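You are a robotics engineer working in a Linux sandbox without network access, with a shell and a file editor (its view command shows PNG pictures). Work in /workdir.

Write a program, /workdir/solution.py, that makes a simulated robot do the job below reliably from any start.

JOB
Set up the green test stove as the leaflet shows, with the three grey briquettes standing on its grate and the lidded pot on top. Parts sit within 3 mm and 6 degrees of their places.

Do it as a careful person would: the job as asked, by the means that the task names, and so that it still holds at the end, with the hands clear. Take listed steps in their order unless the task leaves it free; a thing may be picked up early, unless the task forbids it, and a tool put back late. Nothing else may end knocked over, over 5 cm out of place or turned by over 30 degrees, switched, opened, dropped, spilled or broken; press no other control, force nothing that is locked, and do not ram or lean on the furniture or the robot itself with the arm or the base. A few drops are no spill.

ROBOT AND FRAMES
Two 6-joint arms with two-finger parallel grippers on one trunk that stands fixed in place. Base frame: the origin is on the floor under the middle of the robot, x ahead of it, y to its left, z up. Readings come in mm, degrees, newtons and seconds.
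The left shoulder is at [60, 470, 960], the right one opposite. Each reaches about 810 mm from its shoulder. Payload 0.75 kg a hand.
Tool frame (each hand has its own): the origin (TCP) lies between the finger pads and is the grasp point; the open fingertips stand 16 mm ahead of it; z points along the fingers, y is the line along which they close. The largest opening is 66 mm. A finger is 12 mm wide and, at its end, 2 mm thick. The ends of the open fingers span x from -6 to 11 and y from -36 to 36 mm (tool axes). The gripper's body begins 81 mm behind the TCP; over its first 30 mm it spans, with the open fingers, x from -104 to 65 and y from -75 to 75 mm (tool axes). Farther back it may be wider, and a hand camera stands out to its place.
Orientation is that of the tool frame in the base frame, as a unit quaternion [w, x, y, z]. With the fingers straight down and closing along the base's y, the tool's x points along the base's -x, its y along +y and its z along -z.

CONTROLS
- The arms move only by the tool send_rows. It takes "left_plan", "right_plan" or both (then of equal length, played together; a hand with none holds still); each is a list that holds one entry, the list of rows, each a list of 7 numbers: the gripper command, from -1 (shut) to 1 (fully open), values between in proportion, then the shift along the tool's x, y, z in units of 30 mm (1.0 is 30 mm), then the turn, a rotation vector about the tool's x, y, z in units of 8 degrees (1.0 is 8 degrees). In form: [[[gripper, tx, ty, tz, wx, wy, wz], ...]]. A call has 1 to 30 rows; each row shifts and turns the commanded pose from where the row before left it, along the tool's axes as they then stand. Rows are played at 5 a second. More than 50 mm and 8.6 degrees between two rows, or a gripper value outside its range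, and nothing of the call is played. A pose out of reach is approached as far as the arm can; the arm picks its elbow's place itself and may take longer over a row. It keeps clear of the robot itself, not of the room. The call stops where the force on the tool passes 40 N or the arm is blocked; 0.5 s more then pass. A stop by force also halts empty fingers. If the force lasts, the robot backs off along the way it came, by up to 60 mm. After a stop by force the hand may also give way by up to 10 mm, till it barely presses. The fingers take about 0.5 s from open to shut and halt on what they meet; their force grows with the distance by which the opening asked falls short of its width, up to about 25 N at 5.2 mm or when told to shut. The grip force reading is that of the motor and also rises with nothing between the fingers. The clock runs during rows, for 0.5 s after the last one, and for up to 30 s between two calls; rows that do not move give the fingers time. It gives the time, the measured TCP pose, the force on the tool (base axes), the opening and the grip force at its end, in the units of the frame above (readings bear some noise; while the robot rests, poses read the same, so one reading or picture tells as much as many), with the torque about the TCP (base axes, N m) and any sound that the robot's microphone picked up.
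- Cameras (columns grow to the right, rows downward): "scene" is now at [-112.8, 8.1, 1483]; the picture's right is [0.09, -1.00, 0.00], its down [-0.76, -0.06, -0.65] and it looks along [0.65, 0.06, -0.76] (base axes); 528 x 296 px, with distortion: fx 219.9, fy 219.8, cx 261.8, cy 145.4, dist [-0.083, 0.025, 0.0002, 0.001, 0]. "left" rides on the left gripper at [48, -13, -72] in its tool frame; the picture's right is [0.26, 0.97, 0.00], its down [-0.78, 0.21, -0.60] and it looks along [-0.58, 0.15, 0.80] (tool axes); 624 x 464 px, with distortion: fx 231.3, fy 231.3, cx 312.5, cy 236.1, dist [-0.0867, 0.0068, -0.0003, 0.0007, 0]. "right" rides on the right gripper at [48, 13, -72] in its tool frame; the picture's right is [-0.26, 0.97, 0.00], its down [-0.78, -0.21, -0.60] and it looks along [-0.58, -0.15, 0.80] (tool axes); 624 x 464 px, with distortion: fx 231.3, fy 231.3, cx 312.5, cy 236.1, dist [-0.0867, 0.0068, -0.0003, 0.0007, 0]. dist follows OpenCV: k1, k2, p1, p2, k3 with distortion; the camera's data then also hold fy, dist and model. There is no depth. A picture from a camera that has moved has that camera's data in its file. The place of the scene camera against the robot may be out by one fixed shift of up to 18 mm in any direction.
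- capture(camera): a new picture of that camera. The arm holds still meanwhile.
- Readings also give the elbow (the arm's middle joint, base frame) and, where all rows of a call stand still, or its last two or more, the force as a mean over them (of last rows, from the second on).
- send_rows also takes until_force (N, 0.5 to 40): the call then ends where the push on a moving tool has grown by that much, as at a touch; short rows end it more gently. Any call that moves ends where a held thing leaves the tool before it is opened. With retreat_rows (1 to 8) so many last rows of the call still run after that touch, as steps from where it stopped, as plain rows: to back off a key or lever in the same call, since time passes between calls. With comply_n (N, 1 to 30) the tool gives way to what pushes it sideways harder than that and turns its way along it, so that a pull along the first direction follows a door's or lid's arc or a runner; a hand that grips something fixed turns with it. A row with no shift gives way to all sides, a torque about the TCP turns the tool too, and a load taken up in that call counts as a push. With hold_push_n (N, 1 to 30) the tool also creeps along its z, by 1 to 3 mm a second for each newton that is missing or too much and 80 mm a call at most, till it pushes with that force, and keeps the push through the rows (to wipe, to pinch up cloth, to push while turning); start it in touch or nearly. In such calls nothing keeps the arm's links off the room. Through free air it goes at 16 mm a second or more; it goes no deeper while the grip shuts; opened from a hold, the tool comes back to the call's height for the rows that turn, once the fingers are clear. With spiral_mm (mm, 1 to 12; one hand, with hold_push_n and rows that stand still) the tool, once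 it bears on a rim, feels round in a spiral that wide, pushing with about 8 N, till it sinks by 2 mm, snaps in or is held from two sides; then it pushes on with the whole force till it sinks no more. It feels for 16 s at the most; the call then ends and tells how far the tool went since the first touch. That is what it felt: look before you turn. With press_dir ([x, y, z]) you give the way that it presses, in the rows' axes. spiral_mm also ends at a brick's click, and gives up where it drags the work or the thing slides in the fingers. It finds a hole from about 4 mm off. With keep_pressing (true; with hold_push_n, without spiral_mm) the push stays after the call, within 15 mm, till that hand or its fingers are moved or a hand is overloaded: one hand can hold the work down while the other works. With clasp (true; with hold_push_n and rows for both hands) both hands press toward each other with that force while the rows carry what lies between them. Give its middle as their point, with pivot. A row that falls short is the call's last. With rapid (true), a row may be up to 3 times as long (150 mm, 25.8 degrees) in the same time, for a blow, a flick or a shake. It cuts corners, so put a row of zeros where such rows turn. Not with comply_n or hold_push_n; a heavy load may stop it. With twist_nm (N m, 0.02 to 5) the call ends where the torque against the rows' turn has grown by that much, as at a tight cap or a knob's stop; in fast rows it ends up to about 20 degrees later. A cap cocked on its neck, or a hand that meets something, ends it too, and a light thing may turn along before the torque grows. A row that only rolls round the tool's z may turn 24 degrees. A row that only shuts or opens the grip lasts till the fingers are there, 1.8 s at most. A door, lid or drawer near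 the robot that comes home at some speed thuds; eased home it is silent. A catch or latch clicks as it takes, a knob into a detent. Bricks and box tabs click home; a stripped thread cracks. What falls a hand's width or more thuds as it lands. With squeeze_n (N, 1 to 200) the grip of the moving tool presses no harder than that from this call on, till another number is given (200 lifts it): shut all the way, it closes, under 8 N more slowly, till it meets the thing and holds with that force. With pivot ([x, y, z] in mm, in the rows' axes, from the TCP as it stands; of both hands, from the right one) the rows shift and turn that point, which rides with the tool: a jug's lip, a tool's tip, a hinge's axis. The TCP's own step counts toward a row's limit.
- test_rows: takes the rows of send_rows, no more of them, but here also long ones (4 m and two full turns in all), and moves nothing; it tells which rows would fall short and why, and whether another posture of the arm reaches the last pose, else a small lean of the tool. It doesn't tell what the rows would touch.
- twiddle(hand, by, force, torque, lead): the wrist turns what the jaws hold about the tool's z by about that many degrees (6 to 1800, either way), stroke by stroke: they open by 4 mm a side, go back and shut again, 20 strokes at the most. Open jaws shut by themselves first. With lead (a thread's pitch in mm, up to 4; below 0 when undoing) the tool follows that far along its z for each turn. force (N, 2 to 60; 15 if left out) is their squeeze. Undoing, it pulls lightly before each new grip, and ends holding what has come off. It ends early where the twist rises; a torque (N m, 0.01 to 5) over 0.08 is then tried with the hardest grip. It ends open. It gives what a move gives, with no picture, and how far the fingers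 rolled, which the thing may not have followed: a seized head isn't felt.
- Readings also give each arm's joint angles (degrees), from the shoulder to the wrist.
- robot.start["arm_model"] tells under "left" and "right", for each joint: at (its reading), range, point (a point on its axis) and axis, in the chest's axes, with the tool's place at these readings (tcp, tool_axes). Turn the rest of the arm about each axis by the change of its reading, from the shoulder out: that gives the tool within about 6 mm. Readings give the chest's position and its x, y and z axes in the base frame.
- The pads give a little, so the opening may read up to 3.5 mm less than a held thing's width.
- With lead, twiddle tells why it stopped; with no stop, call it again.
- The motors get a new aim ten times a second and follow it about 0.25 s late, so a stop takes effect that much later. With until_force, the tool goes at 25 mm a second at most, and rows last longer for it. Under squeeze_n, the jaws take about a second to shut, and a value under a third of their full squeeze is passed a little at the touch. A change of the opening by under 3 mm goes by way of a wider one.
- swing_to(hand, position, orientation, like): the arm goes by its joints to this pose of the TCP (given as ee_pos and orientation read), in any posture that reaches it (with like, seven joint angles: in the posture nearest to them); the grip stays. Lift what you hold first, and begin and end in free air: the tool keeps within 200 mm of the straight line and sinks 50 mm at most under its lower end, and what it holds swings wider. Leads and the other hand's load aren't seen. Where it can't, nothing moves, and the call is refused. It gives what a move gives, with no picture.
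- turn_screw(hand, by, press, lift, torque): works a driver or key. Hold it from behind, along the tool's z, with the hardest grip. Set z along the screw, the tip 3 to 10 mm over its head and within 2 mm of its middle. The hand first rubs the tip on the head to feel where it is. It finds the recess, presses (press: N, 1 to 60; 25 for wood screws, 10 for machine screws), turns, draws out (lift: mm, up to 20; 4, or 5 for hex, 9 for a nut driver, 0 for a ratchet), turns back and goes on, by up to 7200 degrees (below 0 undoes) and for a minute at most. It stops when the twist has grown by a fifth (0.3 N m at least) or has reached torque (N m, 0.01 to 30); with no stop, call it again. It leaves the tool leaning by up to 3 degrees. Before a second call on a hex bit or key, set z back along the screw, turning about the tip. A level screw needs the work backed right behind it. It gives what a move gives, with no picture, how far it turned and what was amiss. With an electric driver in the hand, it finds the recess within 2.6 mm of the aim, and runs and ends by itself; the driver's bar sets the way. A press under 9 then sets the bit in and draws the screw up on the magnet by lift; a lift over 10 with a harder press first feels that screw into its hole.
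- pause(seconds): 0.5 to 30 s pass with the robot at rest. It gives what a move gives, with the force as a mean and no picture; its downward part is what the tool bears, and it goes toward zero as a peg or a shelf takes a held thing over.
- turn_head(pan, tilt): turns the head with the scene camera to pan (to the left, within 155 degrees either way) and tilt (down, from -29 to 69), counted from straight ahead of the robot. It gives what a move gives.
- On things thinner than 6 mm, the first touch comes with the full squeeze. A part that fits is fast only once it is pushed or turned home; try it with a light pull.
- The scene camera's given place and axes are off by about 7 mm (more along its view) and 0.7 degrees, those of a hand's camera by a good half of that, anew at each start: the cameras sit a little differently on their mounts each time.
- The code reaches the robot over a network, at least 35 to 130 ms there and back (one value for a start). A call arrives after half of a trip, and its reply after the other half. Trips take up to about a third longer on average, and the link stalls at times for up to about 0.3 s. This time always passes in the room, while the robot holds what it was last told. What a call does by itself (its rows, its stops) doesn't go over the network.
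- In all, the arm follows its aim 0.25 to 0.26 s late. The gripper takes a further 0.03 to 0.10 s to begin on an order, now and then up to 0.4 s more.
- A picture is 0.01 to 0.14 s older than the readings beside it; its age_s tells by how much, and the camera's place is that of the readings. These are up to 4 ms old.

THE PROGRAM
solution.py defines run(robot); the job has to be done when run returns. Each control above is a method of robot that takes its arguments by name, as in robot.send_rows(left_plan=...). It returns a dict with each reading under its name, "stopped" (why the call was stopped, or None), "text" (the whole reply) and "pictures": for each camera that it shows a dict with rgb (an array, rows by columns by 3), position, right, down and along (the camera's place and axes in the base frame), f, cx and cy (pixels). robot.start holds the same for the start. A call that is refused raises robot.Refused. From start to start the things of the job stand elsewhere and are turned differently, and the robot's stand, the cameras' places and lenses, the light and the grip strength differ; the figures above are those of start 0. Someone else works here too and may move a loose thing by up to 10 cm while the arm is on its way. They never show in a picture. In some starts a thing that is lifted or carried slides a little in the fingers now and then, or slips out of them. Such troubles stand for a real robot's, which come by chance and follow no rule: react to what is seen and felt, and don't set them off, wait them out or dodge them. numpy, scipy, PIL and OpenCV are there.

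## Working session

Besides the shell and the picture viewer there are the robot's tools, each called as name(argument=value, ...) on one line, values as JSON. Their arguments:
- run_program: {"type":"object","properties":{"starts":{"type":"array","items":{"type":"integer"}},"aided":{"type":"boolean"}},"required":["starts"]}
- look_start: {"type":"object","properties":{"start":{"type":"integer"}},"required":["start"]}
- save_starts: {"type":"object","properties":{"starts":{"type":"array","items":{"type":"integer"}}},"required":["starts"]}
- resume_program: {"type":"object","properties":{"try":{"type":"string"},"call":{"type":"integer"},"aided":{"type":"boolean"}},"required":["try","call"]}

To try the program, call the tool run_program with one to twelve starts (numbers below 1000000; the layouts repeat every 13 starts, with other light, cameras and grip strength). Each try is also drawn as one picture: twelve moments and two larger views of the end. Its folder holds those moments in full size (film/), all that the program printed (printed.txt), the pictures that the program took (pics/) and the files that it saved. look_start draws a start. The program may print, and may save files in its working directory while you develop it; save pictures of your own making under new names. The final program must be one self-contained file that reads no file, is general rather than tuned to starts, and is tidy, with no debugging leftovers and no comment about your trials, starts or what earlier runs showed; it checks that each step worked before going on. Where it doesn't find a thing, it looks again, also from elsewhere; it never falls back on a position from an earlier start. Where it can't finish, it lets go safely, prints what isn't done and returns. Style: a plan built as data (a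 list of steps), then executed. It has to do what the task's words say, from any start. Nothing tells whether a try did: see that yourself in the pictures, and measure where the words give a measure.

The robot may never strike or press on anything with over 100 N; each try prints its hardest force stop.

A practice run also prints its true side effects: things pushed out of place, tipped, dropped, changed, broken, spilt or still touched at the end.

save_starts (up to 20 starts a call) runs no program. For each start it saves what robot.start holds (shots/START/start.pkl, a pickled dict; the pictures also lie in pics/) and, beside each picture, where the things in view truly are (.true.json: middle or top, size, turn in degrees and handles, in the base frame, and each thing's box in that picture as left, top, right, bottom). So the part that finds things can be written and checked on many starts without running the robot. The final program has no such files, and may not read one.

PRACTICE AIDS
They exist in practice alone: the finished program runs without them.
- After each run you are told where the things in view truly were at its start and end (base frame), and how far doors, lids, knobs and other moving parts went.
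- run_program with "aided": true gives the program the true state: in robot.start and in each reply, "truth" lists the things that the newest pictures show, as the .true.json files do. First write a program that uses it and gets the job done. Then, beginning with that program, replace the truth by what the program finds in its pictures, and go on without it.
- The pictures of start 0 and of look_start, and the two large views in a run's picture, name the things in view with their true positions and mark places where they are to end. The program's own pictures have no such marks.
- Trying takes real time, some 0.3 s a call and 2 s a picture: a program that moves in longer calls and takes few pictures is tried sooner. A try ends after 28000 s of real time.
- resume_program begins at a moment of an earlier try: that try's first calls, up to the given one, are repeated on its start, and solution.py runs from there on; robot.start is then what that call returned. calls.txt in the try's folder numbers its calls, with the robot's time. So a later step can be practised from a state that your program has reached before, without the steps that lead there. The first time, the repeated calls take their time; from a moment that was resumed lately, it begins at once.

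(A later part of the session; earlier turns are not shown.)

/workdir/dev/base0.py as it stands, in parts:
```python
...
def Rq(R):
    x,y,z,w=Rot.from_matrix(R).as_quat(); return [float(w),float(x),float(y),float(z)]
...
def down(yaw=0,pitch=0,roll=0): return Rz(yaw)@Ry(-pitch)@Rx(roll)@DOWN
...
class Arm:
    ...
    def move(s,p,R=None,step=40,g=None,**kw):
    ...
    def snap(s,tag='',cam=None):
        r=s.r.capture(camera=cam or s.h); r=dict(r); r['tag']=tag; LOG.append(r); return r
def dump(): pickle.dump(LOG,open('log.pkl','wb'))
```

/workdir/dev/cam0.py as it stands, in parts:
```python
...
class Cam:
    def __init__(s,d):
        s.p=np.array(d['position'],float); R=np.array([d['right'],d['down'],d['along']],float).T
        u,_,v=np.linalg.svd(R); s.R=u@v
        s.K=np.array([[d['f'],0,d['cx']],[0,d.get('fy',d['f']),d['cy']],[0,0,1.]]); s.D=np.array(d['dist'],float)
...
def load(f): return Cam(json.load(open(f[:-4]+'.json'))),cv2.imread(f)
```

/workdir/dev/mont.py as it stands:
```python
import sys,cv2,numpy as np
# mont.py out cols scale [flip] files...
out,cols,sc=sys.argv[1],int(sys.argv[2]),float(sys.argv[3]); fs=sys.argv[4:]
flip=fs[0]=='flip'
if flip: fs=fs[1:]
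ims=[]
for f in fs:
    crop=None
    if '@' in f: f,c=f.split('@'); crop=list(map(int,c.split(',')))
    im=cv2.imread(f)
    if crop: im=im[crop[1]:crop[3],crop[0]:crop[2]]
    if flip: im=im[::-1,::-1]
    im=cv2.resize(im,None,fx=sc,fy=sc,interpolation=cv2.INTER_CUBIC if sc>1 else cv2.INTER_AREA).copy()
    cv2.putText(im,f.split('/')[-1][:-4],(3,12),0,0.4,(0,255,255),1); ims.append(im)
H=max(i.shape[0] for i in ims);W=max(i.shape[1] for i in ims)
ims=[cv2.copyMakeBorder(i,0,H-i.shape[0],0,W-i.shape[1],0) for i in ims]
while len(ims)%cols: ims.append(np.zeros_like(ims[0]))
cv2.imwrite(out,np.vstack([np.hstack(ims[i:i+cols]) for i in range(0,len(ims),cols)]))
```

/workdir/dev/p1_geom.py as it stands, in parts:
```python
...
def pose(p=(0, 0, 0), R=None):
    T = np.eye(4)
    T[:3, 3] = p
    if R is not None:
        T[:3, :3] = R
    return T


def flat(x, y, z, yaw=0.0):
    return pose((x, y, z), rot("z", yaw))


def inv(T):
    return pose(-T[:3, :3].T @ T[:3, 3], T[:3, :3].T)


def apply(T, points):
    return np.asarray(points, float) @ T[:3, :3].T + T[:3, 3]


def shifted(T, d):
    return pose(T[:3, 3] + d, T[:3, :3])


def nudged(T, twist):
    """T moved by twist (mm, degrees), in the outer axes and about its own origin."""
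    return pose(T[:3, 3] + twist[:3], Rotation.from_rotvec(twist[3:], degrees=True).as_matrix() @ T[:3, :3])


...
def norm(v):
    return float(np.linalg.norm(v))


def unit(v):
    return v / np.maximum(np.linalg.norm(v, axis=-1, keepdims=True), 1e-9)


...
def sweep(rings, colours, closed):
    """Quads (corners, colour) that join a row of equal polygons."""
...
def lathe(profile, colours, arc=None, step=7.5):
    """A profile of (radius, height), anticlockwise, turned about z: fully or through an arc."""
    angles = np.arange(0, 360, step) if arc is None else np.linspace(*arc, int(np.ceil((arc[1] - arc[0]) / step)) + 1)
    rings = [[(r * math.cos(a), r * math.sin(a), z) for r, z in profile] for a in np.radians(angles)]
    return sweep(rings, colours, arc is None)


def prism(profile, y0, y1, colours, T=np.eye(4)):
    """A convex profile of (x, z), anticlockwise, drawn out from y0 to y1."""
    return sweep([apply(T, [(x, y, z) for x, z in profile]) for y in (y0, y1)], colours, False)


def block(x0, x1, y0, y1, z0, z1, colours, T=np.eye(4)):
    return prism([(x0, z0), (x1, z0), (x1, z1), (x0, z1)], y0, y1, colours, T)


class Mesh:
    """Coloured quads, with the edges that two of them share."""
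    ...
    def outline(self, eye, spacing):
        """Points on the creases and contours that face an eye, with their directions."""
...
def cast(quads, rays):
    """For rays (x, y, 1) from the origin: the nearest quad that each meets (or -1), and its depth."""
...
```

```bash
cd /workdir; cat > dev/p3_vision.py <<'E'


# ---------------------------------------------------------------- fitting meshes to pictures

class Body:
    """A thing with a mesh, a believed pose and the doubt (mm, degrees) about that pose."""

    def __init__(self, kind, mesh, T, doubt=(10, 10, 0.01, 0.01, 0.01, 10)):
        self.kind, self.mesh, self.T = kind, mesh, T
        self.doubt = np.array(doubt, float)
        self.held = False
        self.match = 0.0
        self.seen = 0


class Edges:
    """Points on a body's visible edges, with the change of colour expected across each."""

    def __init__(self, body, points, runs, change):
        self.body, self.points, self.runs, self.change = body, points, runs, change


class View:
    """One picture with its camera."""

    def __init__(self, picture, T=None):
        self.rgb = np.asarray(picture["rgb"], np.float32)
        self.size = np.array(self.rgb.shape[1::-1])
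        self.f = np.array([picture["f"], picture.get("fy", picture["f"])])
        self.centre = np.array([picture["cx"], picture["cy"]])
        self.dist = np.array(picture.get("dist", np.zeros(5)), float)
        axes = np.array([picture["right"], picture["down"], picture["along"]], float).T
        self.T = pose(picture["position"], Rotation.from_matrix(axes).as_matrix()) if T is None else T
        self.smooth = cv2.GaussianBlur(self.rgb, (0, 0), 0.7)
        self.free = np.zeros(self.rgb.shape[:2], np.float32)
        self.free[2:-2, 2:-2] = 1

    def pixels(self, rays):
        k1, k2, p1, p2, k3 = self.dist
        x, y = rays[..., 0], rays[..., 1]
        r2 = np.minimum(x * x + y * y, 6.0)
        gain = 1 + r2 * (k1 + r2 * (k2 + r2 * k3))
        bent = np.stack([x * gain + 2 * p1 * x * y + p2 * (r2 + 2 * x * x),
                         y * gain + 2 * p2 * x * y + p1 * (r2 + 2 * y * y)], -1)
        return bent * self.f + self.centre

    def rays(self, points):
        local = apply(inv(self.T), points)
        return local[..., :2] / np.maximum(local[..., 2:], 5.0)

    def on_level(self, pixels, z):
        """Where the lines of sight through these pixels meet the height z."""
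        K = np.array([[self.f[0], 0, self.centre[0]], [0, self.f[1], self.centre[1]], [0, 0, 1]])
        xy = cv2.undistortPoints(np.asarray(pixels, float).reshape(-1, 1, 2), K, self.dist)[:, 0]
        sight = np.c_[xy, np.ones(len(xy))] @ self.T[:3, :3].T
        return self.T[:3, 3] + sight * ((z - self.T[2, 3]) / np.minimum(sight[:, 2], -1e-3))[:, None]

    def sample(self, image, rays):
        uv = self.pixels(rays).astype(np.float32)
        return cv2.remap(image, uv[..., 0], uv[..., 1], cv2.INTER_LINEAR)

    def across(self, points, runs):
        """The rays to edge points and the unit normals of the edges in the picture."""
        rays = self.rays(points)
        along = unit(self.rays(points + 0.2 * runs) - rays)
        return rays, along[..., ::-1] * (1, -1)

    def edges(self, bodies, others=(), count=260):
        """The visible edges of some bodies, given the others that may hide them or lie behind."""
        everything = list(bodies) + [b for b in others if b not in bodies]
        quads = np.concatenate([apply(inv(self.T) @ b.T, b.mesh.quads) for b in everything])
        paint = np.concatenate([b.mesh.colours * (0.5 + 0.5 * np.maximum(b.mesh.normals @ b.T[2, :3], -0.3))[:, None]
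                                for b in everything] + [[TABLE]])
        found = []
        for body in bodies:
            eye = apply(inv(body.T), self.T[:3, 3])
            spacing = 2.0 * norm(eye) / self.f[0]
            points, runs = body.mesh.outline(eye, spacing)
            if len(points) > 2 * count:
                points, runs = body.mesh.outline(eye, spacing * len(points) / (2 * count))
            world = apply(body.T, points)
            rays, normals = self.across(world, runs @ body.T[:3, :3].T)
            keep = self.sample(self.free, rays[None])[0] > 0.99
            edge = Edges(body, points[:0], runs[:0], np.zeros((0, 3)))
            if keep.any():
                side = 1.2 * normals[keep] / self.f[0]
                face, depth = cast(quads, np.concatenate([rays[keep], rays[keep] + side, rays[keep] - side]))
                face, depth = face.reshape(3, -1), depth.reshape(3, -1)
                change = paint[face[1]] - paint[face[2]]
                contrast = np.linalg.norm(change, axis=1) / (paint[face[1]] + paint[face[2]] + 40).mean(1)
                good = (depth[0] > apply(inv(self.T), world[keep])[:, 2] - 0.8) & (contrast > 0.12)
                keep[keep] = good
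                edge = Edges(body, points[keep], runs[keep], unit(change[good]))
            edge.keep = keep
            edge.picked = body.mesh.picked
            found.append(edge)
        return found

    def measure(self, edge, reach):
        """Looks up to reach pixels across each edge point: the rays found, the normals and the weights."""
        T = edge.body.T
        rays, normals = self.across(apply(T, edge.points), edge.runs @ T[:3, :3].T)
        steps = np.arange(-reach - 1.5, reach + 1.6, 0.5)
        probes = rays[:, None] + normals[:, None] * (steps / self.f[0])[:, None]
        colours = self.sample(self.smooth, probes)
        slope = colours[:, 2:] - colours[:, :-2]
        response = (slope * edge.change[:, None]).sum(2)
        agree = np.clip(response / (np.linalg.norm(slope, axis=2) + 1e-6), 0, 1)
        strength = response * agree / (colours[:, 1:-1].mean(2) + 40) * (self.sample(self.free, probes)[:, 1:-1] > 0.99)
        middle = response[:, 1:-1]
        peak = (middle >= response[:, :-2]) & (middle > response[:, 2:]) & (strength[:, 1:-1] > 0.025)
        merit = peak * np.sqrt(np.clip(strength[:, 1:-1], 0, 0.3)) * np.exp(-0.5 * (steps[2:-2] / (0.8 * reach)) ** 2)
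        k, rows = merit.argmax(1) + 1, np.arange(len(rays))
        before, at, after = (response[rows, k + i] for i in (-1, 0, 1))
        offset = steps[k + 1] + 0.25 * (before - after) / np.minimum(before - 2 * at + after, -1e-6)
        weight = (merit.max(1) > 0) * np.clip(strength[rows, k] / 0.12, 0, 1)
        return rays + normals * (np.where(weight > 0, offset, 0) / self.f[0])[:, None], normals, weight

    def residuals(self, edge, found, normals):
        """How far (pixels) the edge points lie from what was found, with the derivative by the world point."""
        world = apply(edge.body.T, edge.points)
        local = apply(inv(self.T), world)
        depth = np.maximum(local[:, 2:], 5.0)
        rays = local[:, :2] / depth
        slope = np.c_[normals, -(normals * rays).sum(1)] * self.f[0] / depth @ self.T[:3, :3].T
        return ((rays - found) * normals).sum(1) * self.f[0], slope, world

    def fit(self, bodies, others=(), doubt=(0.01,) * 6, reaches=(8, 5, 3, 2, 2)):
        """Moves the bodies, and the camera within its doubt, till their edges lie on those in the picture.

        Held bodies ride with the camera. Each body is left with the share of its edge points that match.
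        """
        riders = [b for b in list(others) + list(bodies) if b.held]
        stiffness = 1 / np.concatenate([b.doubt for b in bodies] + [np.array(doubt, float)]) ** 2
        moved = np.zeros(len(stiffness))
        for turn, reach in enumerate(reaches):
            if turn % 2 == 0:
                edges = self.edges(bodies, others)
            measured = [self.measure(e, reach) if len(e.points) else None for e in edges]
            for _ in range(3):
                H, g = np.diag(stiffness), stiffness * moved
                for i, (edge, result) in enumerate(zip(edges, measured)):
                    if result is None:
                        continue
                    error, slope, world = self.residuals(edge, *result[:2])
                    J = np.zeros((len(error), len(moved)))
                    J[:, 6 * i:6 * i + 6] = np.c_[slope, np.radians(np.cross(world - edge.body.T[:3, 3], slope))]
                    if not edge.body.held:
                        J[:, -6:] = -np.c_[slope, np.radians(np.cross(world - self.T[:3, 3], slope))]
                    weight = 0.7 * result[2] / (1 + (error / (0.3 * reach)) ** 2) ** 2
                    H += J.T @ (J * weight[:, None])
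                    g += J.T @ (weight * error)
                step = -np.linalg.solve(H, g)
                moved += step
                for i, body in enumerate(bodies):
                    body.T = nudged(body.T, step[6 * i:6 * i + 6])
                before, self.T = self.T, nudged(self.T, step[-6:])
                for body in dict.fromkeys(riders):
                    body.T = self.T @ inv(before) @ body.T
        self.spread = np.sqrt(np.diag(np.linalg.inv(H))).reshape(-1, 6)
        for edge, result in zip(edges, measured):
            edge.body.seen = len(edge.points)
            edge.body.match = 0.0
            if result is not None:
                error = self.residuals(edge, *result[:2])[0]
                edge.body.match = float(np.mean((np.abs(error) < 1.0) & (result[2] > 0)))
        self.last = (edges, measured)

    def scan(self, body, others, radius, yaws=(0,)):
        """Scores the body at places and turns round its believed pose; gives the best pose and its score."""
        home = body.T
        pixel = norm(home[:3, 3] - self.T[:3, 3]) / self.f[0]
        stride = max(2.0 * pixel, radius / 14)
        span = np.arange(-math.ceil(radius / stride), math.ceil(radius / stride) + 1) * stride
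        shifts = np.array([(x, y, 0) for x in span for y in span if math.hypot(x, y) <= radius + stride / 2])
        gauge = max(1.0, 0.6 * stride / pixel)
        blurred = cv2.GaussianBlur(self.rgb, (0, 0), 0.8 * gauge)
        best = (home, -1.0)
        for yaw in yaws:
            body.T = nudged(home, np.array([0, 0, 0, 0, 0, yaw], float))
            free, self.free = self.free, np.ones_like(self.free)
            edge = self.edges([body], others, 90)[0]
            self.free = free
            if len(edge.points) < 8:
                continue
            rays, normals = self.across(apply(body.T, edge.points) + shifts[:, None], edge.runs @ body.T[:3, :3].T)
            a, b = (self.sample(blurred, rays + normals * side * gauge / self.f[0]) for side in (1, -1))
            response = ((a - b) * edge.change).sum(2)
            agree = np.clip(response / (np.linalg.norm(a - b, axis=2) + 1e-6), 0, 1)
            strength = np.clip(response * agree / ((a + b).mean(2) / 2 + 40), 0, 0.5)
            shown = self.sample(self.free, rays) > 0.99
            scores = (np.sqrt(strength) * shown).sum(1) / np.maximum(shown.sum(1), 0.5 * len(edge.points))
            if scores.max() > best[1]:
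                best = (shifted(body.T, shifts[scores.argmax()]), float(scores.max()))
        body.T = home
        return best
E
cat > dev/models_dev.py <<'E'
TABLE=(235,85,40)
GREEN=(72,112,84); IRON=(62,68,74); CLAY=(235,165,125); WOOD=(220,190,145)
def stove(p):
    dark=(45,80,55); out=(110,125,80)
    prof=[(0,0),(p['ro'],0),(p['ro'],p['h']),(p['rr'],p['h']),(p['rr'],p['seat']),(p['ri'],p['seat']),(p['ri'],p['ledge']),(p['rl'],p['ledge']),(p['rl'],p['floor']),(0,p['floor'])]
    cols=[GREEN,out,GREEN,dark,GREEN,dark,(60,98,72),dark,(50,85,60),GREEN]
    S=[lathe(prof,cols)]
    for a in (90,p['k2'],p['k3']):
        S.append(prism([(-p['kw'],p['seat']),(p['kw'],p['seat']),(p['kt'],p['kh']),(-p['kt'],p['kh'])],p['k0'],p['k1'],IRON,flat(0,0,0,a-90)))
    w=np.degrees(np.arcsin(p['dw']/p['ro']))
    S.append(lathe([(p['ro']-1,p['d0']),(p['ro']+.2,p['d0']),(p['ro']+.2,p['d1']),(p['ro']-1,p['d1'])],(50,110,80),(270-w,270+w),step=7))
    return Mesh(*S)
STOVE=dict(ro=75,h=68,rr=66.5,seat=63,ri=53,ledge=50,rl=46,floor=5,k2=210,k3=330,kw=7,kt=5,kh=71,k0=55,k1=66,dw=36,d0=5,d1=37)
def ring(p):
    S=[]; side=(330,185,135); ins=(290,170,120)
    w=np.degrees(np.arcsin(p['nw']/60))
    A=[90,p['a2'],p['a3'],450]
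    for a,b in zip(A,A[1:]):
        S.append(lathe([(p['ri'],0),(p['ro'],0),(p['rot'],p['h']),(p['rit'],p['h'])],[side,side,CLAY,ins],(a+w,b-w),step=8))
        S.append(lathe([(p['ri'],p['n0']),(p['ro'],p['n0']),(p['rot'],p['n1']),(p['rit'],p['n1'])],[side,side,CLAY,ins],(a-w,a+w),step=12))
    return Mesh(*S)
RING=dict(ri=55,ro=65.5,rit=55,rot=65.5,h=75,nw=9,n0=8,n1=66,a2=210,a3=330)
def grate(p):
    return Mesh(lathe([(0,0),(p['r'],0),(p['r'],p['t']),(0,p['t'])],IRON),lathe([(0,p['t']),(p['pr'],p['t']),(p['pr'],p['h']),(0,p['h'])],IRON,step=22.5))
GRATE=dict(r=52,t=6,pr=6,h=48)
def briq(p):
    return Mesh(lathe([(0,0),(p['rb'],0),(p['rt'],p['h']),(0,p['h'])],(75,80,88),step=15))
BRIQ=dict(rb=17,rt=17,h=65)
def rest(p):
    w=p['w']
    return Mesh(prism([(p['b0'],p['l']),(p['b1'],p['l']),(p['t1'],p['h1']),(p['t0'],p['h0'])],-w,w,IRON),
      block(p['b0'],p['g0'],-w,w,0,p['l'],IRON),block(p['g1'],p['b1'],-w,w,0,p['l'],IRON))
REST=dict(w=8,l=12,b0=-13,b1=13,t0=-19,t1=19,h0=40,h1=40,g0=-7,g1=7)
def pot(p):
    S=[lathe([(0,0),(p['rb'],0),(p['r'],p['h']),(p['r']-p['t'],p['h']),(p['rb']-p['t'],p['f']),(0,p['f'])],[(300,130,100),(330,150,120),(150,160,170),(190,200,215),(185,205,215),(185,205,215)])]
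    for a in (0,180): S.append(block(p['r']-1,p['hr'],-p['hw'],p['hw'],p['h0'],p['h1'],(50,54,58),flat(0,0,0,a)))
    return Mesh(*S)
POT=dict(rb=57,r=57,h=60,t=2,f=2,hr=77,hw=14,h0=44,h1=52)
def lid(p):
    s=(190,210,230)
    return Mesh(lathe([(0,0),(p['rl'],0),(p['rl'],p['z0']),(p['r'],p['z0']),(p['r'],p['z1']),(0,p['z2'])],s),
      lathe([(0,p['k0']),(p['kr0'],p['k0']),(p['kr1'],p['k1']),(p['kr2'],p['k2']),(0,p['k2'])],(55,60,66),step=22.5))
LID=dict(rl=53,z0=6,r=59,z1=7.5,z2=16,k0=15,kr0=7,k1=32,kr1=11,k2=37,kr2=8)
def pan(p):
    w,y0,y1,h,t=p['w'],p['y0'],p['y1'],p['h'],p['t']
    prof=[(0,0),(0,h),(-t,h),(-t,p['f']),(-w+1,p['f']),(-w+1,0)]
    rings=[[(sx*(w+d),y+sy*d,z) for d,z in prof] for sx,y,sy in ((1,y0,-1),(1,y1,1),(-1,y1,1),(-1,y0,-1))]
    return Mesh(sweep(rings,[(270,170,160),(215,235,245),(230,260,280),(205,230,240),(205,230,240),(205,230,240)],True),
       block(-p['hw'],p['hw'],p['hy'],y0,p['h0'],p['h1'],WOOD))
PAN=dict(w=34,y0=-40,y1=70,h=29,t=1.5,f=2,hw=6.5,hy=-70,h0=10,h1=26)
MODELS=dict(stove=(stove,STOVE),ring=(ring,RING),grate=(grate,GRATE),briq=(briq,BRIQ),rest=(rest,REST),pot=(pot,POT),lid=(lid,LID),pan=(pan,PAN))
E
cat > dev/vis.py <<'E'
import sys,os,json,pickle,glob,time
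D=os.path.dirname(os.path.abspath(__file__))
for f in ('p1_geom.py','models_dev.py','p3_vision.py'): exec(compile(open(D+'/'+f).read(),f,'exec'))
np.set_printoptions(precision=2,suppress=True,linewidth=170)
def picture(f):
    d=json.load(open(f[:-4]+'.json')); d['rgb']=cv2.imread(f)[:,:,::-1].copy(); return d
def overlay(v,sc=3,pad=12,size=400,flip=True):
    edges,meas=v.last; pts=[]
    for e,m in zip(edges,meas):
        if m is None: continue
        err=v.residuals(e,*m[:2])[0]
        pts+=[(uv,(0,255,0) if abs(r)<1 and w>0 else (0,0,255) if w>0 else (255,0,255)) for uv,r,w in zip(v.pixels(v.rays(apply(e.body.T,e.points))),err,m[2])]
    if not pts: return np.zeros((size,size,3),np.uint8)
    uv=np.array([p for p,_ in pts]); c=(uv.min(0)+uv.max(0))/2; s=size/((uv.max(0)-uv.min(0)).max()+2*pad)
    k=-s if flip else s
    M=np.array([[k,0,size/2-k*c[0]],[0,k,size/2-k*c[1]]])
    im=cv2.warpAffine((255*(v.rgb[:,:,::-1]/255)**0.7).astype(np.uint8),M,(size,size),flags=cv2.INTER_CUBIC)
    for p,col in pts: cv2.circle(im,tuple(int(x) for x in np.round((M@np.r_[p,1])*16)),18,col,-1,cv2.LINE_AA,4)
    return im
def sheet(ims,cols,out='pics/m.png'):
    ims=list(ims)
    while len(ims)%cols: ims.append(np.zeros_like(ims[0]))
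    cv2.imwrite(out,np.vstack([np.hstack(ims[i:i+cols]) for i in range(0,len(ims),cols)]))
def label(im,t): cv2.putText(im,t,(3,14),0,0.45,(0,255,255),1,cv2.LINE_AA); return im
E
python3 - <<'E'
import cv2,numpy as np
ims=[]
for c in ('left','right'):
    A=np.array([cv2.imread(f'shots/{s}/pics/000_{c}.png') for s in range(13)]).astype(float)
    dark=(A.max(3)<60).mean(0)
    ims.append((dark*255).astype(np.uint8))
cv2.imwrite('pics/m.png',np.hstack(ims))
E
```

```text
(no output)
```

View /workdir/pics/m.png

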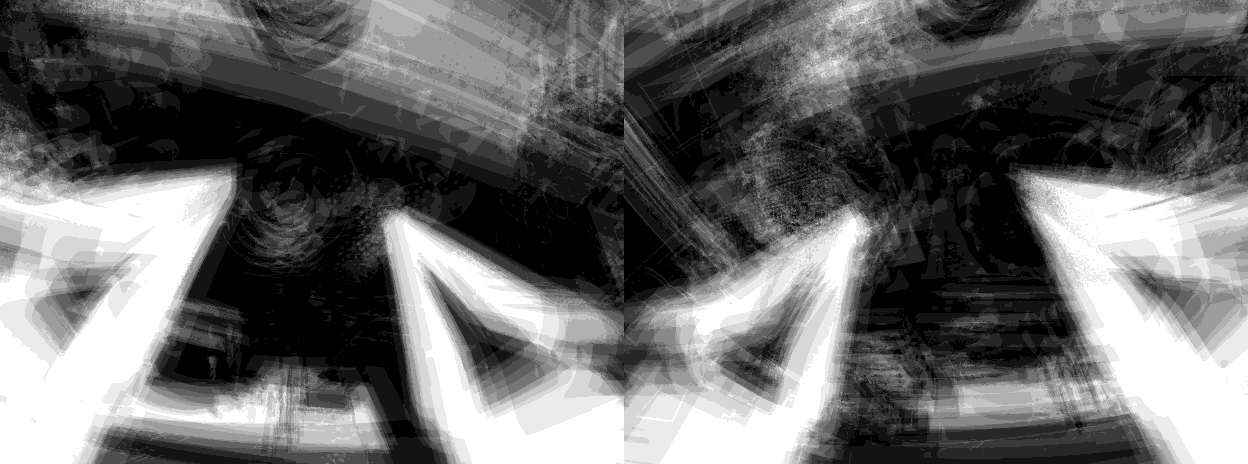

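```bash
cd /workdir; cat > dev/e3.py <<'E'
def sw(A,p,R):
    A.last=A.r.swing_to(hand=A.h,position=[float(x) for x in p],orientation=Rq(R)); A.p,A.R=np.array(p,float),R
    m,Rm=A.meas(); print('swing',A.h,p,np.round(m-A.p,1),np.round(Rot.from_matrix(Rm@R.T).as_rotvec(degrees=True),1),A.last['t'],A.last['stopped'])
def run(robot):
    L=Arm(robot,'left');R=Arm(robot,'right')
    sw(L,[400,120,960],down(-30,0))
    sw(L,[520,130,900],down(-15,-10))
    sw(L,[560,130,850],down(-15,0))
    for g in (1,.5,0,-.5,-1):
        L.last=robot.send_rows(left_plan=[[[g,0,0,0,0,0,0]]*3]); r=L.snap('open'); r['opening']=L.last['left_opening']; r['state']=dict(L.last); print(g,r['opening'],L.last['left_grip_force'],L.last['t'])
    robot.send_rows(left_plan=[[[1,0,0,0,0,0,0]]*3])
    sw(L,[400,120,960],down(-30,0))
    sw(L,[330,60,1000],down(0,0))
    sw(R,[330,-350,1100],down(45,20))
    sw(R,[320,-90,1060],down(105,50))
    for yaw in (0,-45,-90,-135,45,90):
        L.move([330,60,1000],down(yaw,0)); r=R.snap('grip'); r['state']=dict(L.last)
    L.move([330,60,1000],down(0,0))
    sw(R,[320,-200,1100],down(105,50))
    r=R.snap('grip'); r['state']=dict(R.last)
    sw(R,[330,-350,1100],down(45,20))
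    sw(L,[380,170,900],down(-45,10))
    rng=np.random.default_rng(0)
    import io,contextlib
    S=[]
    with contextlib.redirect_stdout(io.StringIO()):
      for i in range(60):
        a=[20,6,2][i//20]
        L.move(np.array([380,170,900])+rng.normal(size=3)*a,down(-45+rng.normal()*a/4,10+rng.normal()*a/4,rng.normal()*a/4))
        d=dict(L.last); d['cmd']=(L.p,L.R); d['later']=dict(robot.pause(seconds=1.0)); S.append(d)
    pickle.dump((S,dict(robot.start)),open('servo.pkl','wb'))
    print(robot.test_rows(left_plan=[[[1,0,0,20,0,0,0]]]))
    dump()
E
cat dev/base0.py dev/e3.py > solution.py
```

```text
(no output)
```

run_program(starts=[0])

```text
start 0: the program crashed; ended at 1 s after 2 calls; force stops 0; side effects: none; picture: runs/005_start0/film.png
truly, at the start (base frame, mm): silver ash pan middle [356.0, -276.0, 764.0], turned -71.0 degrees; black grate middle [460.0, 277.0, 774.0], turned -84.0 degrees; grey test briquette middle [315.0, -77.0, 783.0], turned -48.0 degrees; grey test briquette middle [488.0, -237.0, 783.0], turned -95.0 degrees; grey test briquette middle [478.0, -309.0, 783.0], turned -4.0 degrees; clay fire ring middle [480.0, -114.0, 787.0], turned -103.0 degrees; black pot rest middle [350.0, 305.0, 770.0], turned -124.0 degrees; black pot rest middle [286.0, 317.0, 770.0], turned -10.0 degrees; black pot rest middle [313.0, 144.0, 770.0], turned 102.0 degrees; silver test pot middle [638.0, 344.0, 780.0], turned 84.0 degrees; silver pot lid middle [653.0, -114.0, 768.0], turned -86.0 degrees; green stove body middle [450.0, 100.0, 785.0], turned -45.0 degrees; pink serving spoon middle [647.0, 37.0, 757.0], turned 166.0 degrees
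truly, at the end (base frame, mm): silver ash pan middle [356.0, -276.0, 764.0], turned -71.0 degrees; black grate middle [460.0, 277.0, 774.0], turned -84.0 degrees; grey test briquette middle [315.0, -77.0, 783.0], turned -48.0 degrees; grey test briquette middle [488.0, -237.0, 783.0], turned -95.0 degrees; grey test briquette middle [478.0, -309.0, 783.0], turned -4.0 degrees; clay fire ring middle [480.0, -114.0, 787.0], turned -103.0 degrees; black pot rest middle [350.0, 305.0, 770.0], turned -124.0 degrees; black pot rest middle [286.0, 317.0, 770.0], turned -10.0 degrees; black pot rest middle [313.0, 144.0, 770.0], turned 102.0 degrees; silver test pot middle [638.0, 344.0, 780.0], turned 84.0 degrees; silver pot lid middle [653.0, -114.0, 768.0], turned -86.0 degrees; green stove body middle [450.0, 100.0, 785.0], turned -45.0 degrees; pink serving spoon middle [647.0, 37.0, 757.0], turned 166.0 degrees
swing left [400, 120, 960] [-3.7  1.5 -5.8] [1.  0.7 0.2] 1.2 None
Traceback (most recent call last):
  File "solution.py", line 45, in run
    sw(L,[520,130,900],down(-15,-10))
    ~~^^^^^^^^^^^^^^^^^^^^^^^^^^^^^^^
  File "solution.py", line 40, in sw
    A.last=A.r.swing_to(hand=A.h,position=[float(x) for x in p],orientation=Rq(R)); A.p,A.R=np.array(p,float),R
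           ~~~~~~~~~~~~^^^^^^^^^^^^^^^^^^^^^^^^^^^^^^^^^^^^^^^^^^^^^^^^^^^^^^^^^^^
Refused: it found no way there; nothing moved
```

```bash
cd /workdir; sed -i 's/sw(L,\[520,130,900\],down(-15,-10))/sw(L,[570,180,900],down(-15,15))/; s/sw(L,\[560,130,850\],down(-15,0))/sw(L,[580,170,830],down(-15,5))/' dev/e3.py; cat dev/base0.py dev/e3.py > solution.py
```

```text
(no output)
```

run_program(starts=[0], aided=true)

```text
start 0: the program ran to its end; ended at 183 s after 156 calls; force stops 1, the hardest at 40 N; side effects: none; picture: runs/006_start0/film.png
truly, at the start (base frame, mm): silver ash pan middle [356.0, -276.0, 764.0], turned -71.0 degrees; black grate middle [460.0, 277.0, 774.0], turned -84.0 degrees; grey test briquette middle [315.0, -77.0, 783.0], turned -48.0 degrees; grey test briquette middle [488.0, -237.0, 783.0], turned -95.0 degrees; grey test briquette middle [478.0, -309.0, 783.0], turned -4.0 degrees; clay fire ring middle [480.0, -114.0, 787.0], turned -103.0 degrees; black pot rest middle [350.0, 305.0, 770.0], turned -124.0 degrees; black pot rest middle [286.0, 317.0, 770.0], turned -10.0 degrees; black pot rest middle [313.0, 144.0, 770.0], turned 102.0 degrees; silver test pot middle [638.0, 344.0, 780.0], turned 84.0 degrees; silver pot lid middle [653.0, -114.0, 768.0], turned -86.0 degrees; green stove body middle [450.0, 100.0, 785.0], turned -45.0 degrees; pink serving spoon middle [647.0, 37.0, 757.0], turned 166.0 degrees
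truly, at the end (base frame, mm): silver ash pan middle [356.0, -276.0, 764.0], turned -71.0 degrees; black grate middle [460.0, 277.0, 774.0], turned -84.0 degrees; grey test briquette middle [315.0, -77.0, 783.0], turned -48.0 degrees; grey test briquette middle [488.0, -237.0, 783.0], turned -95.0 degrees; grey test briquette middle [478.0, -309.0, 783.0], turned -4.0 degrees; clay fire ring middle [480.0, -114.0, 787.0], turned -103.0 degrees; black pot rest middle [350.0, 305.0, 770.0], turned -124.0 degrees; black pot rest middle [286.0, 317.0, 770.0], turned -10.0 degrees; black pot rest middle [313.0, 144.0, 770.0], turned 102.0 degrees; silver test pot middle [638.0, 344.0, 780.0], turned 84.0 degrees; silver pot lid middle [653.0, -114.0, 768.0], turned -86.0 degrees; green stove body middle [449.0, 100.0, 785.0], turned -45.0 degrees; pink serving spoon middle [647.0, 37.0, 757.0], turned 166.0 degrees; stove leaflet middle [424.0, 565.0, 883.0], turned -90.0 degrees
 [ -2.8   1.3 -16.4] [1.8 1.9 0.2] 39.2 None
{'stopped': None, 'text': 'left hand would fall short: row 1 (row 1: joint 2 at its end (1 is at the shoulder); short by 256.0 mm and 0.0 degrees; no clear posture reaches the last pose from here)', 'left hand would fall short': 'row 1 (row 1: joint 2 at its end (1 is at the shoulder); short by 256.0 mm and 0.0 degrees; no clear posture reaches the last pose from here)', 'truth': [{'name': 'silver ash pan', 'centre': [356.0, -276.0, 764.0], 'size': [68.0, 140.0, 29.0], 'yaw': -71.0, 'tilt': 0, 'foot_top_z': [750.0, 779.0]}, {'name': 'black grate', 'centre': [460.0, 277.0, 774.0], 'size': [104.0, 104.0, 48.0], 'yaw': -84.0, 'tilt': 0, 'foot_top_z': [750.0, 798.0]}, {'name': 'grey test briquette', 'centre': [315.0, -77.0, 783.0], 'size': [35.0, 35.0, 66.0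], 'yaw': -48.0, 'tilt': 0, 'foot_top_z': [750.0, 816.0]}, {'name': 'grey test briquette', 'centre': [488.0, -237.0, 783.0], 'size': [35.0, 35.0, 66.0], 'yaw': -95.0, 'tilt': 0, 'foot_top_z': [750.0, 816.0]}, {'name': 'grey test briquette', 'centre': [478.0, -309.0, 783.0], 'size': [35.0, 35.0, 66.0], 'yaw': -4.0, 'tilt': 0, 'foot_top_z': [750.0, 816.0]}, {'name': 'clay fire ring', 'centre': [480.0, -114.0, 787.0], 'size': [131.0, 129.0, 75.0], 'yaw': -103.0, 'tilt': 0, 'foot_top_z': [750.0, 825.0]}, {'name': 'black pot rest', 'centre': [350.0, 305.0, 770.0], 'size': [38.0, 16.0, 40.0], 'yaw': -124.0, 'tilt': 0, 'foot_top_z': [750.0, 790.0]}, {'name': 'black pot rest', 'centre': [286.0, 317.0, 770.0], 'size': [38.0, 16.0, 40.0], 'yaw': -10.0, 'tilt': 0, 'foot_top_z': [750.0, 790.0]}, {'name': 'black pot rest', 'centre': [313.0, 144.0, 770.0], 'size': [38.0, 16.0, 40.0], 'yaw': 102.0, 'tilt': 0, 'foot_top_z': [750.0, 790.0]}, {'name': 'silver test pot', 'centre': [638.0, 344.0, 780.0], 'size': [154.0, 114.0, 60.0], 'yaw': 84.0, 'tilt': 0, 'foot_top_z': [750.0, 810.0]}, {'name': 'silver pot lid', 'centre': [653.0, -114.0, 768.0], 'size': [118.0, 118.0, 37.0], 'yaw': -86.0, 'tilt': 0, 'foot_top_z': [750.0, 787.0]}, {'name': 'green stove body', 'centre': [449.0, 100.0, 785.0], 'size': [150.0, 150.0, 71.0], 'yaw': -45.0, 'tilt': 0, 'foot_top_z': [750.0, 821.0]}, {'name': 'pink serving spoon', 'centre': [647.0, 37.0, 757.0], 'size': [198.0, 56.0, 16.0], 'yaw': 166.0, 'tilt': 1, 'foot_top_z': [748.0, 766.0]}, {'name': 'stove leaflet', 'centre': [424.0, 565.0, 883.0], 'size': [420.0, 193.0, 265.0], 'yaw': -90.0, 'tilt': 0, 'foot_top_z': [750.0, 1015.0]}], 'pictures': {}}
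```

```bash
cd /workdir; cut -c1-170 runs/006_start0/printed.txt | head -30; P=runs/006_start0/pics; python3 dev/mont.py pics/m.png 4 0.65 flip $(ls $P/*left.png | tail -n +2) $(ls $P/*right.png | tail -n +2)
```

```text
swing left [400, 120, 960] [-4.   2.6 -6.4] [0.9 0.7 0.2] 1.2 None
swing left [570, 180, 900] [-6.1  1.7 -8.2] [ 0.9  1.7 -0.5] 2.3 None
swing left [580, 170, 830] [-3.7  0.8 -8.3] [ 0.9  0.8 -0. ] 3.5 None
1 66.0 0.0 4.6
0.5 50.0 0.1 6.0
0 33.0 0.1 7.6
-0.5 17.0 0.0 9.1
-1 0.0 19.4 10.5
swing left [400, 120, 960] [ 136.6   35.2 -121.8] [ 0.6 -0.8 11.5] 13.3 stopped (left hand): the force on the tool passed its limit at 40 N (the readings are from after t
swing left [330, 60, 1000] [  3.2  -1.4 -21.6] [ 1.9  1.3 -0.1] 14.5 None
swing right [330, -350, 1100] [ 2.9 -0.8 -6.8] [-0.7  1.7 -0.1] 16.6 None
swing right [320, -90, 1060] [-1.9 -3.9 -7. ] [-1.2  0.7  0.1] 18.1 None
left cmd [ 330   60 1000] err [  2.2  -0.5 -21.4] [2.2 1.3 0. ] F [11.8, -17.6, 2.2] J [56.5, 30.0, 0.0, 62.3, 0.0, 90.2, 56.3] None []
left cmd [ 330   60 1000] err [  1.5   0.4 -21.8] [2.1 1.5 0.6] F [8.4, -11.1, -0.9] J [56.5, 29.8, 0.0, 62.7, 0.0, 90.1, 12.0] None []
left cmd [ 330   60 1000] err [  1.1   0.7 -21.3] [2.2 1.5 0.5] F [3.8, -6.2, -3.2] J [56.5, 29.7, 0.0, 62.7, 0.0, 90.2, -33.1] None []
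left cmd [ 330   60 1000] err [  0.9   0.6 -21.1] [2.2 1.4 0.5] F [9.9, -15.3, 2.6] J [56.5, 29.7, 0.0, 62.8, 0.0, 90.2, -78.0] None []
left cmd [ 330   60 1000] err [  0.2   0.3 -19.5] [ 2.2  1.3 -0.3] F [4.0, -4.8, -2.3] J [56.6, 29.5, 0.0, 62.7, -0.1, 90.3, 101.3] None []
left cmd [ 330   60 1000] err [ -0.1  -0.4 -19.8] [ 1.9  1.4 -0.3] F [4.1, -6.3, -3.3] J [56.6, 29.5, 0.0, 62.8, 0.1, 90.1, 146.3] None []
left cmd [ 330   60 1000] err [  0.3   0.3 -19.3] [2.1 1.3 0.3] F [1.1, -0.3, -4.4] J [56.6, 29.4, 0.0, 62.8, -0.1, 90.1, 56.9] None []
swing right [320, -200, 1100] [  4.5   3.1 -10.4] [-0.8  1.3 -0.2] 36.0 None
swing right [330, -350, 1100] [ 1.8  2.3 -7.2] [-0.   1.8  0.7] 37.6 None
swing left [380, 170, 900] [ -2.8   1.3 -16.4] [1.8 1.9 0.2] 39.2 None
{'stopped': None, 'text': 'left hand would fall short: row 1 (row 1: joint 2 at its end (1 is at the shoulder); short by 256.0 mm and 0.0 degrees; no clear posture reache
```

View /workdir/pics/m.png

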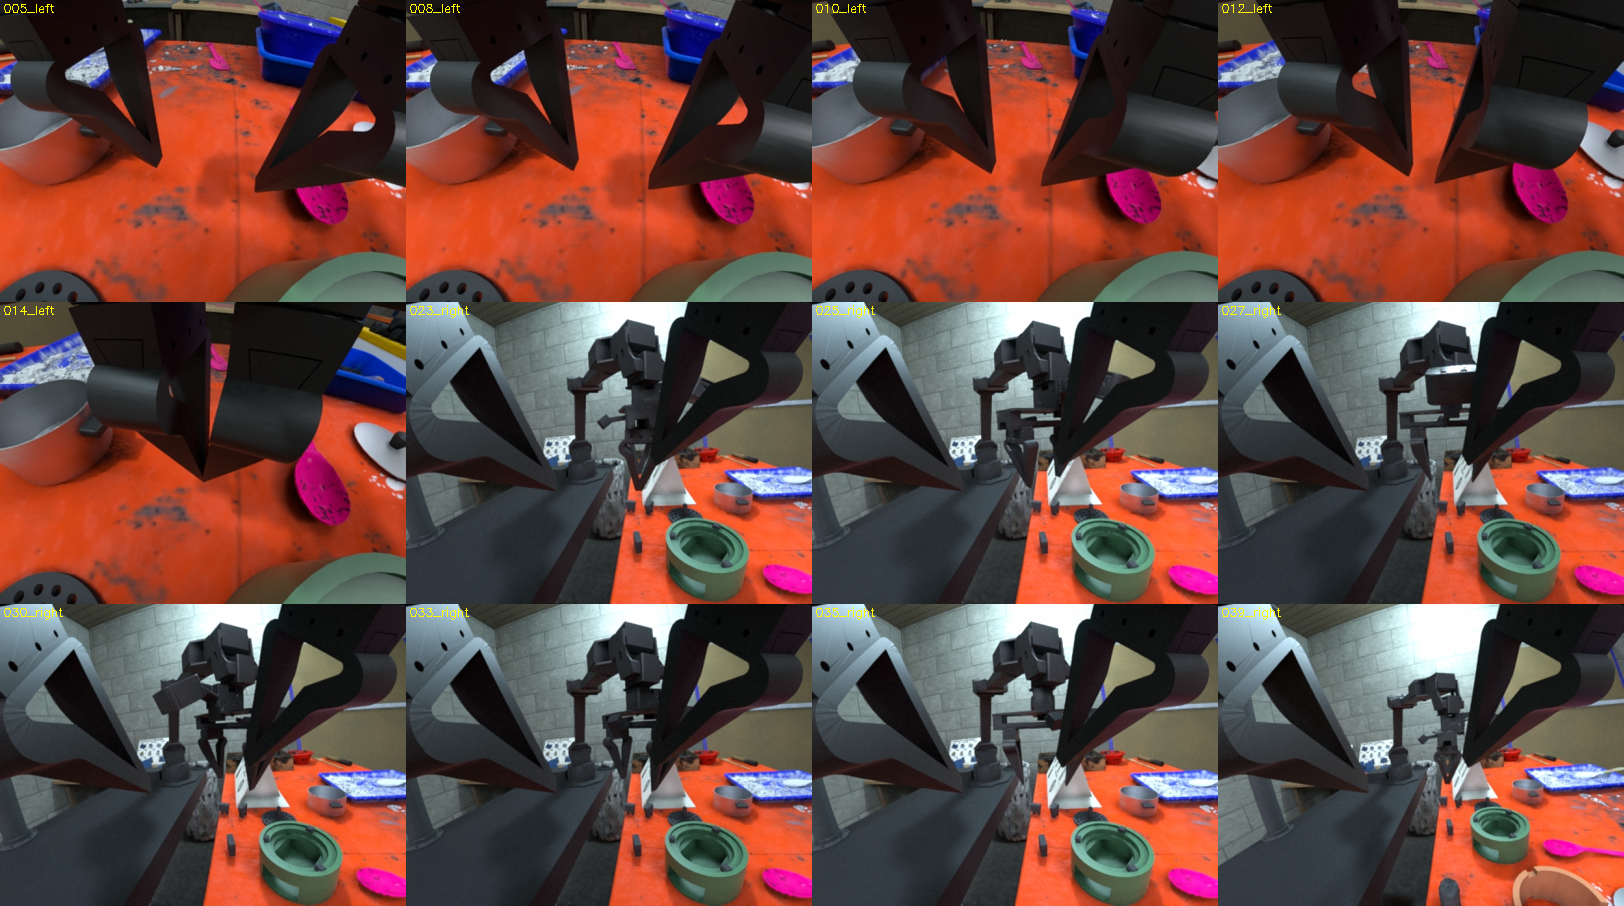

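```bash
cd /workdir; cat > dev/g1.py <<'E'
exec(open('dev/vis.py').read())
L=pickle.load(open('runs/006_start0/log.pkl','rb'))
def qR(q): return Rotation.from_quat([q[1],q[2],q[3],q[0]]).as_matrix()
G=[r for r in L if r.get('tag')=='grip']
ims=[]
for r in G[:6]:
    v=View(r['pictures']['right']); s=r['state']
    T=pose(s['left_ee_pos'],qR(s['left_orientation']))
    # resample onto the plane through the left tool axis facing the camera; grid 20 mm
    e=apply(inv(T),v.T[:3,3]); az=np.degrees(np.arctan2(e[1],e[0])); print('eye in left tool',e,az)
    u=np.array([-e[1],e[0],0]);u/=norm(u)
    a,b=np.meshgrid(np.arange(-130,130,.5),np.arange(-250,50,.5))
    P=apply(T,a[...,None]*u+b[...,None]*np.array([0,0,1.]))
    im=v.sample(v.rgb,v.rays(P)); im=(255*(im[:,:,::-1]/255)**0.55).astype(np.uint8).copy()
    for k in range(-120,130,20):
        for j in range(-240,50,20): cv2.circle(im,((k+130)*2,(j+250)*2),1 if (k%100 or j%100) else 3,(0,255,0),-1)
    ims.append(label(im,'u=%s'%np.round(u,2)))
sheet(ims,3)
E
python3 dev/g1.py
```

```text
eye in left tool [   6.39 -236.16  -94.92] -88.45005838258047
eye in left tool [-161.64 -173.25  -95.3 ] -133.01449121716217
eye in left tool [-236.39   -7.46  -95.15] -178.19298523332571
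eye in left tool [-172.03  161.94  -94.92] 136.73007506045212
eye in left tool [ 168.09 -165.1   -93.56] -44.48626014980345
eye in left tool [235.23   1.99 -92.46] 0.4852370119655763
```

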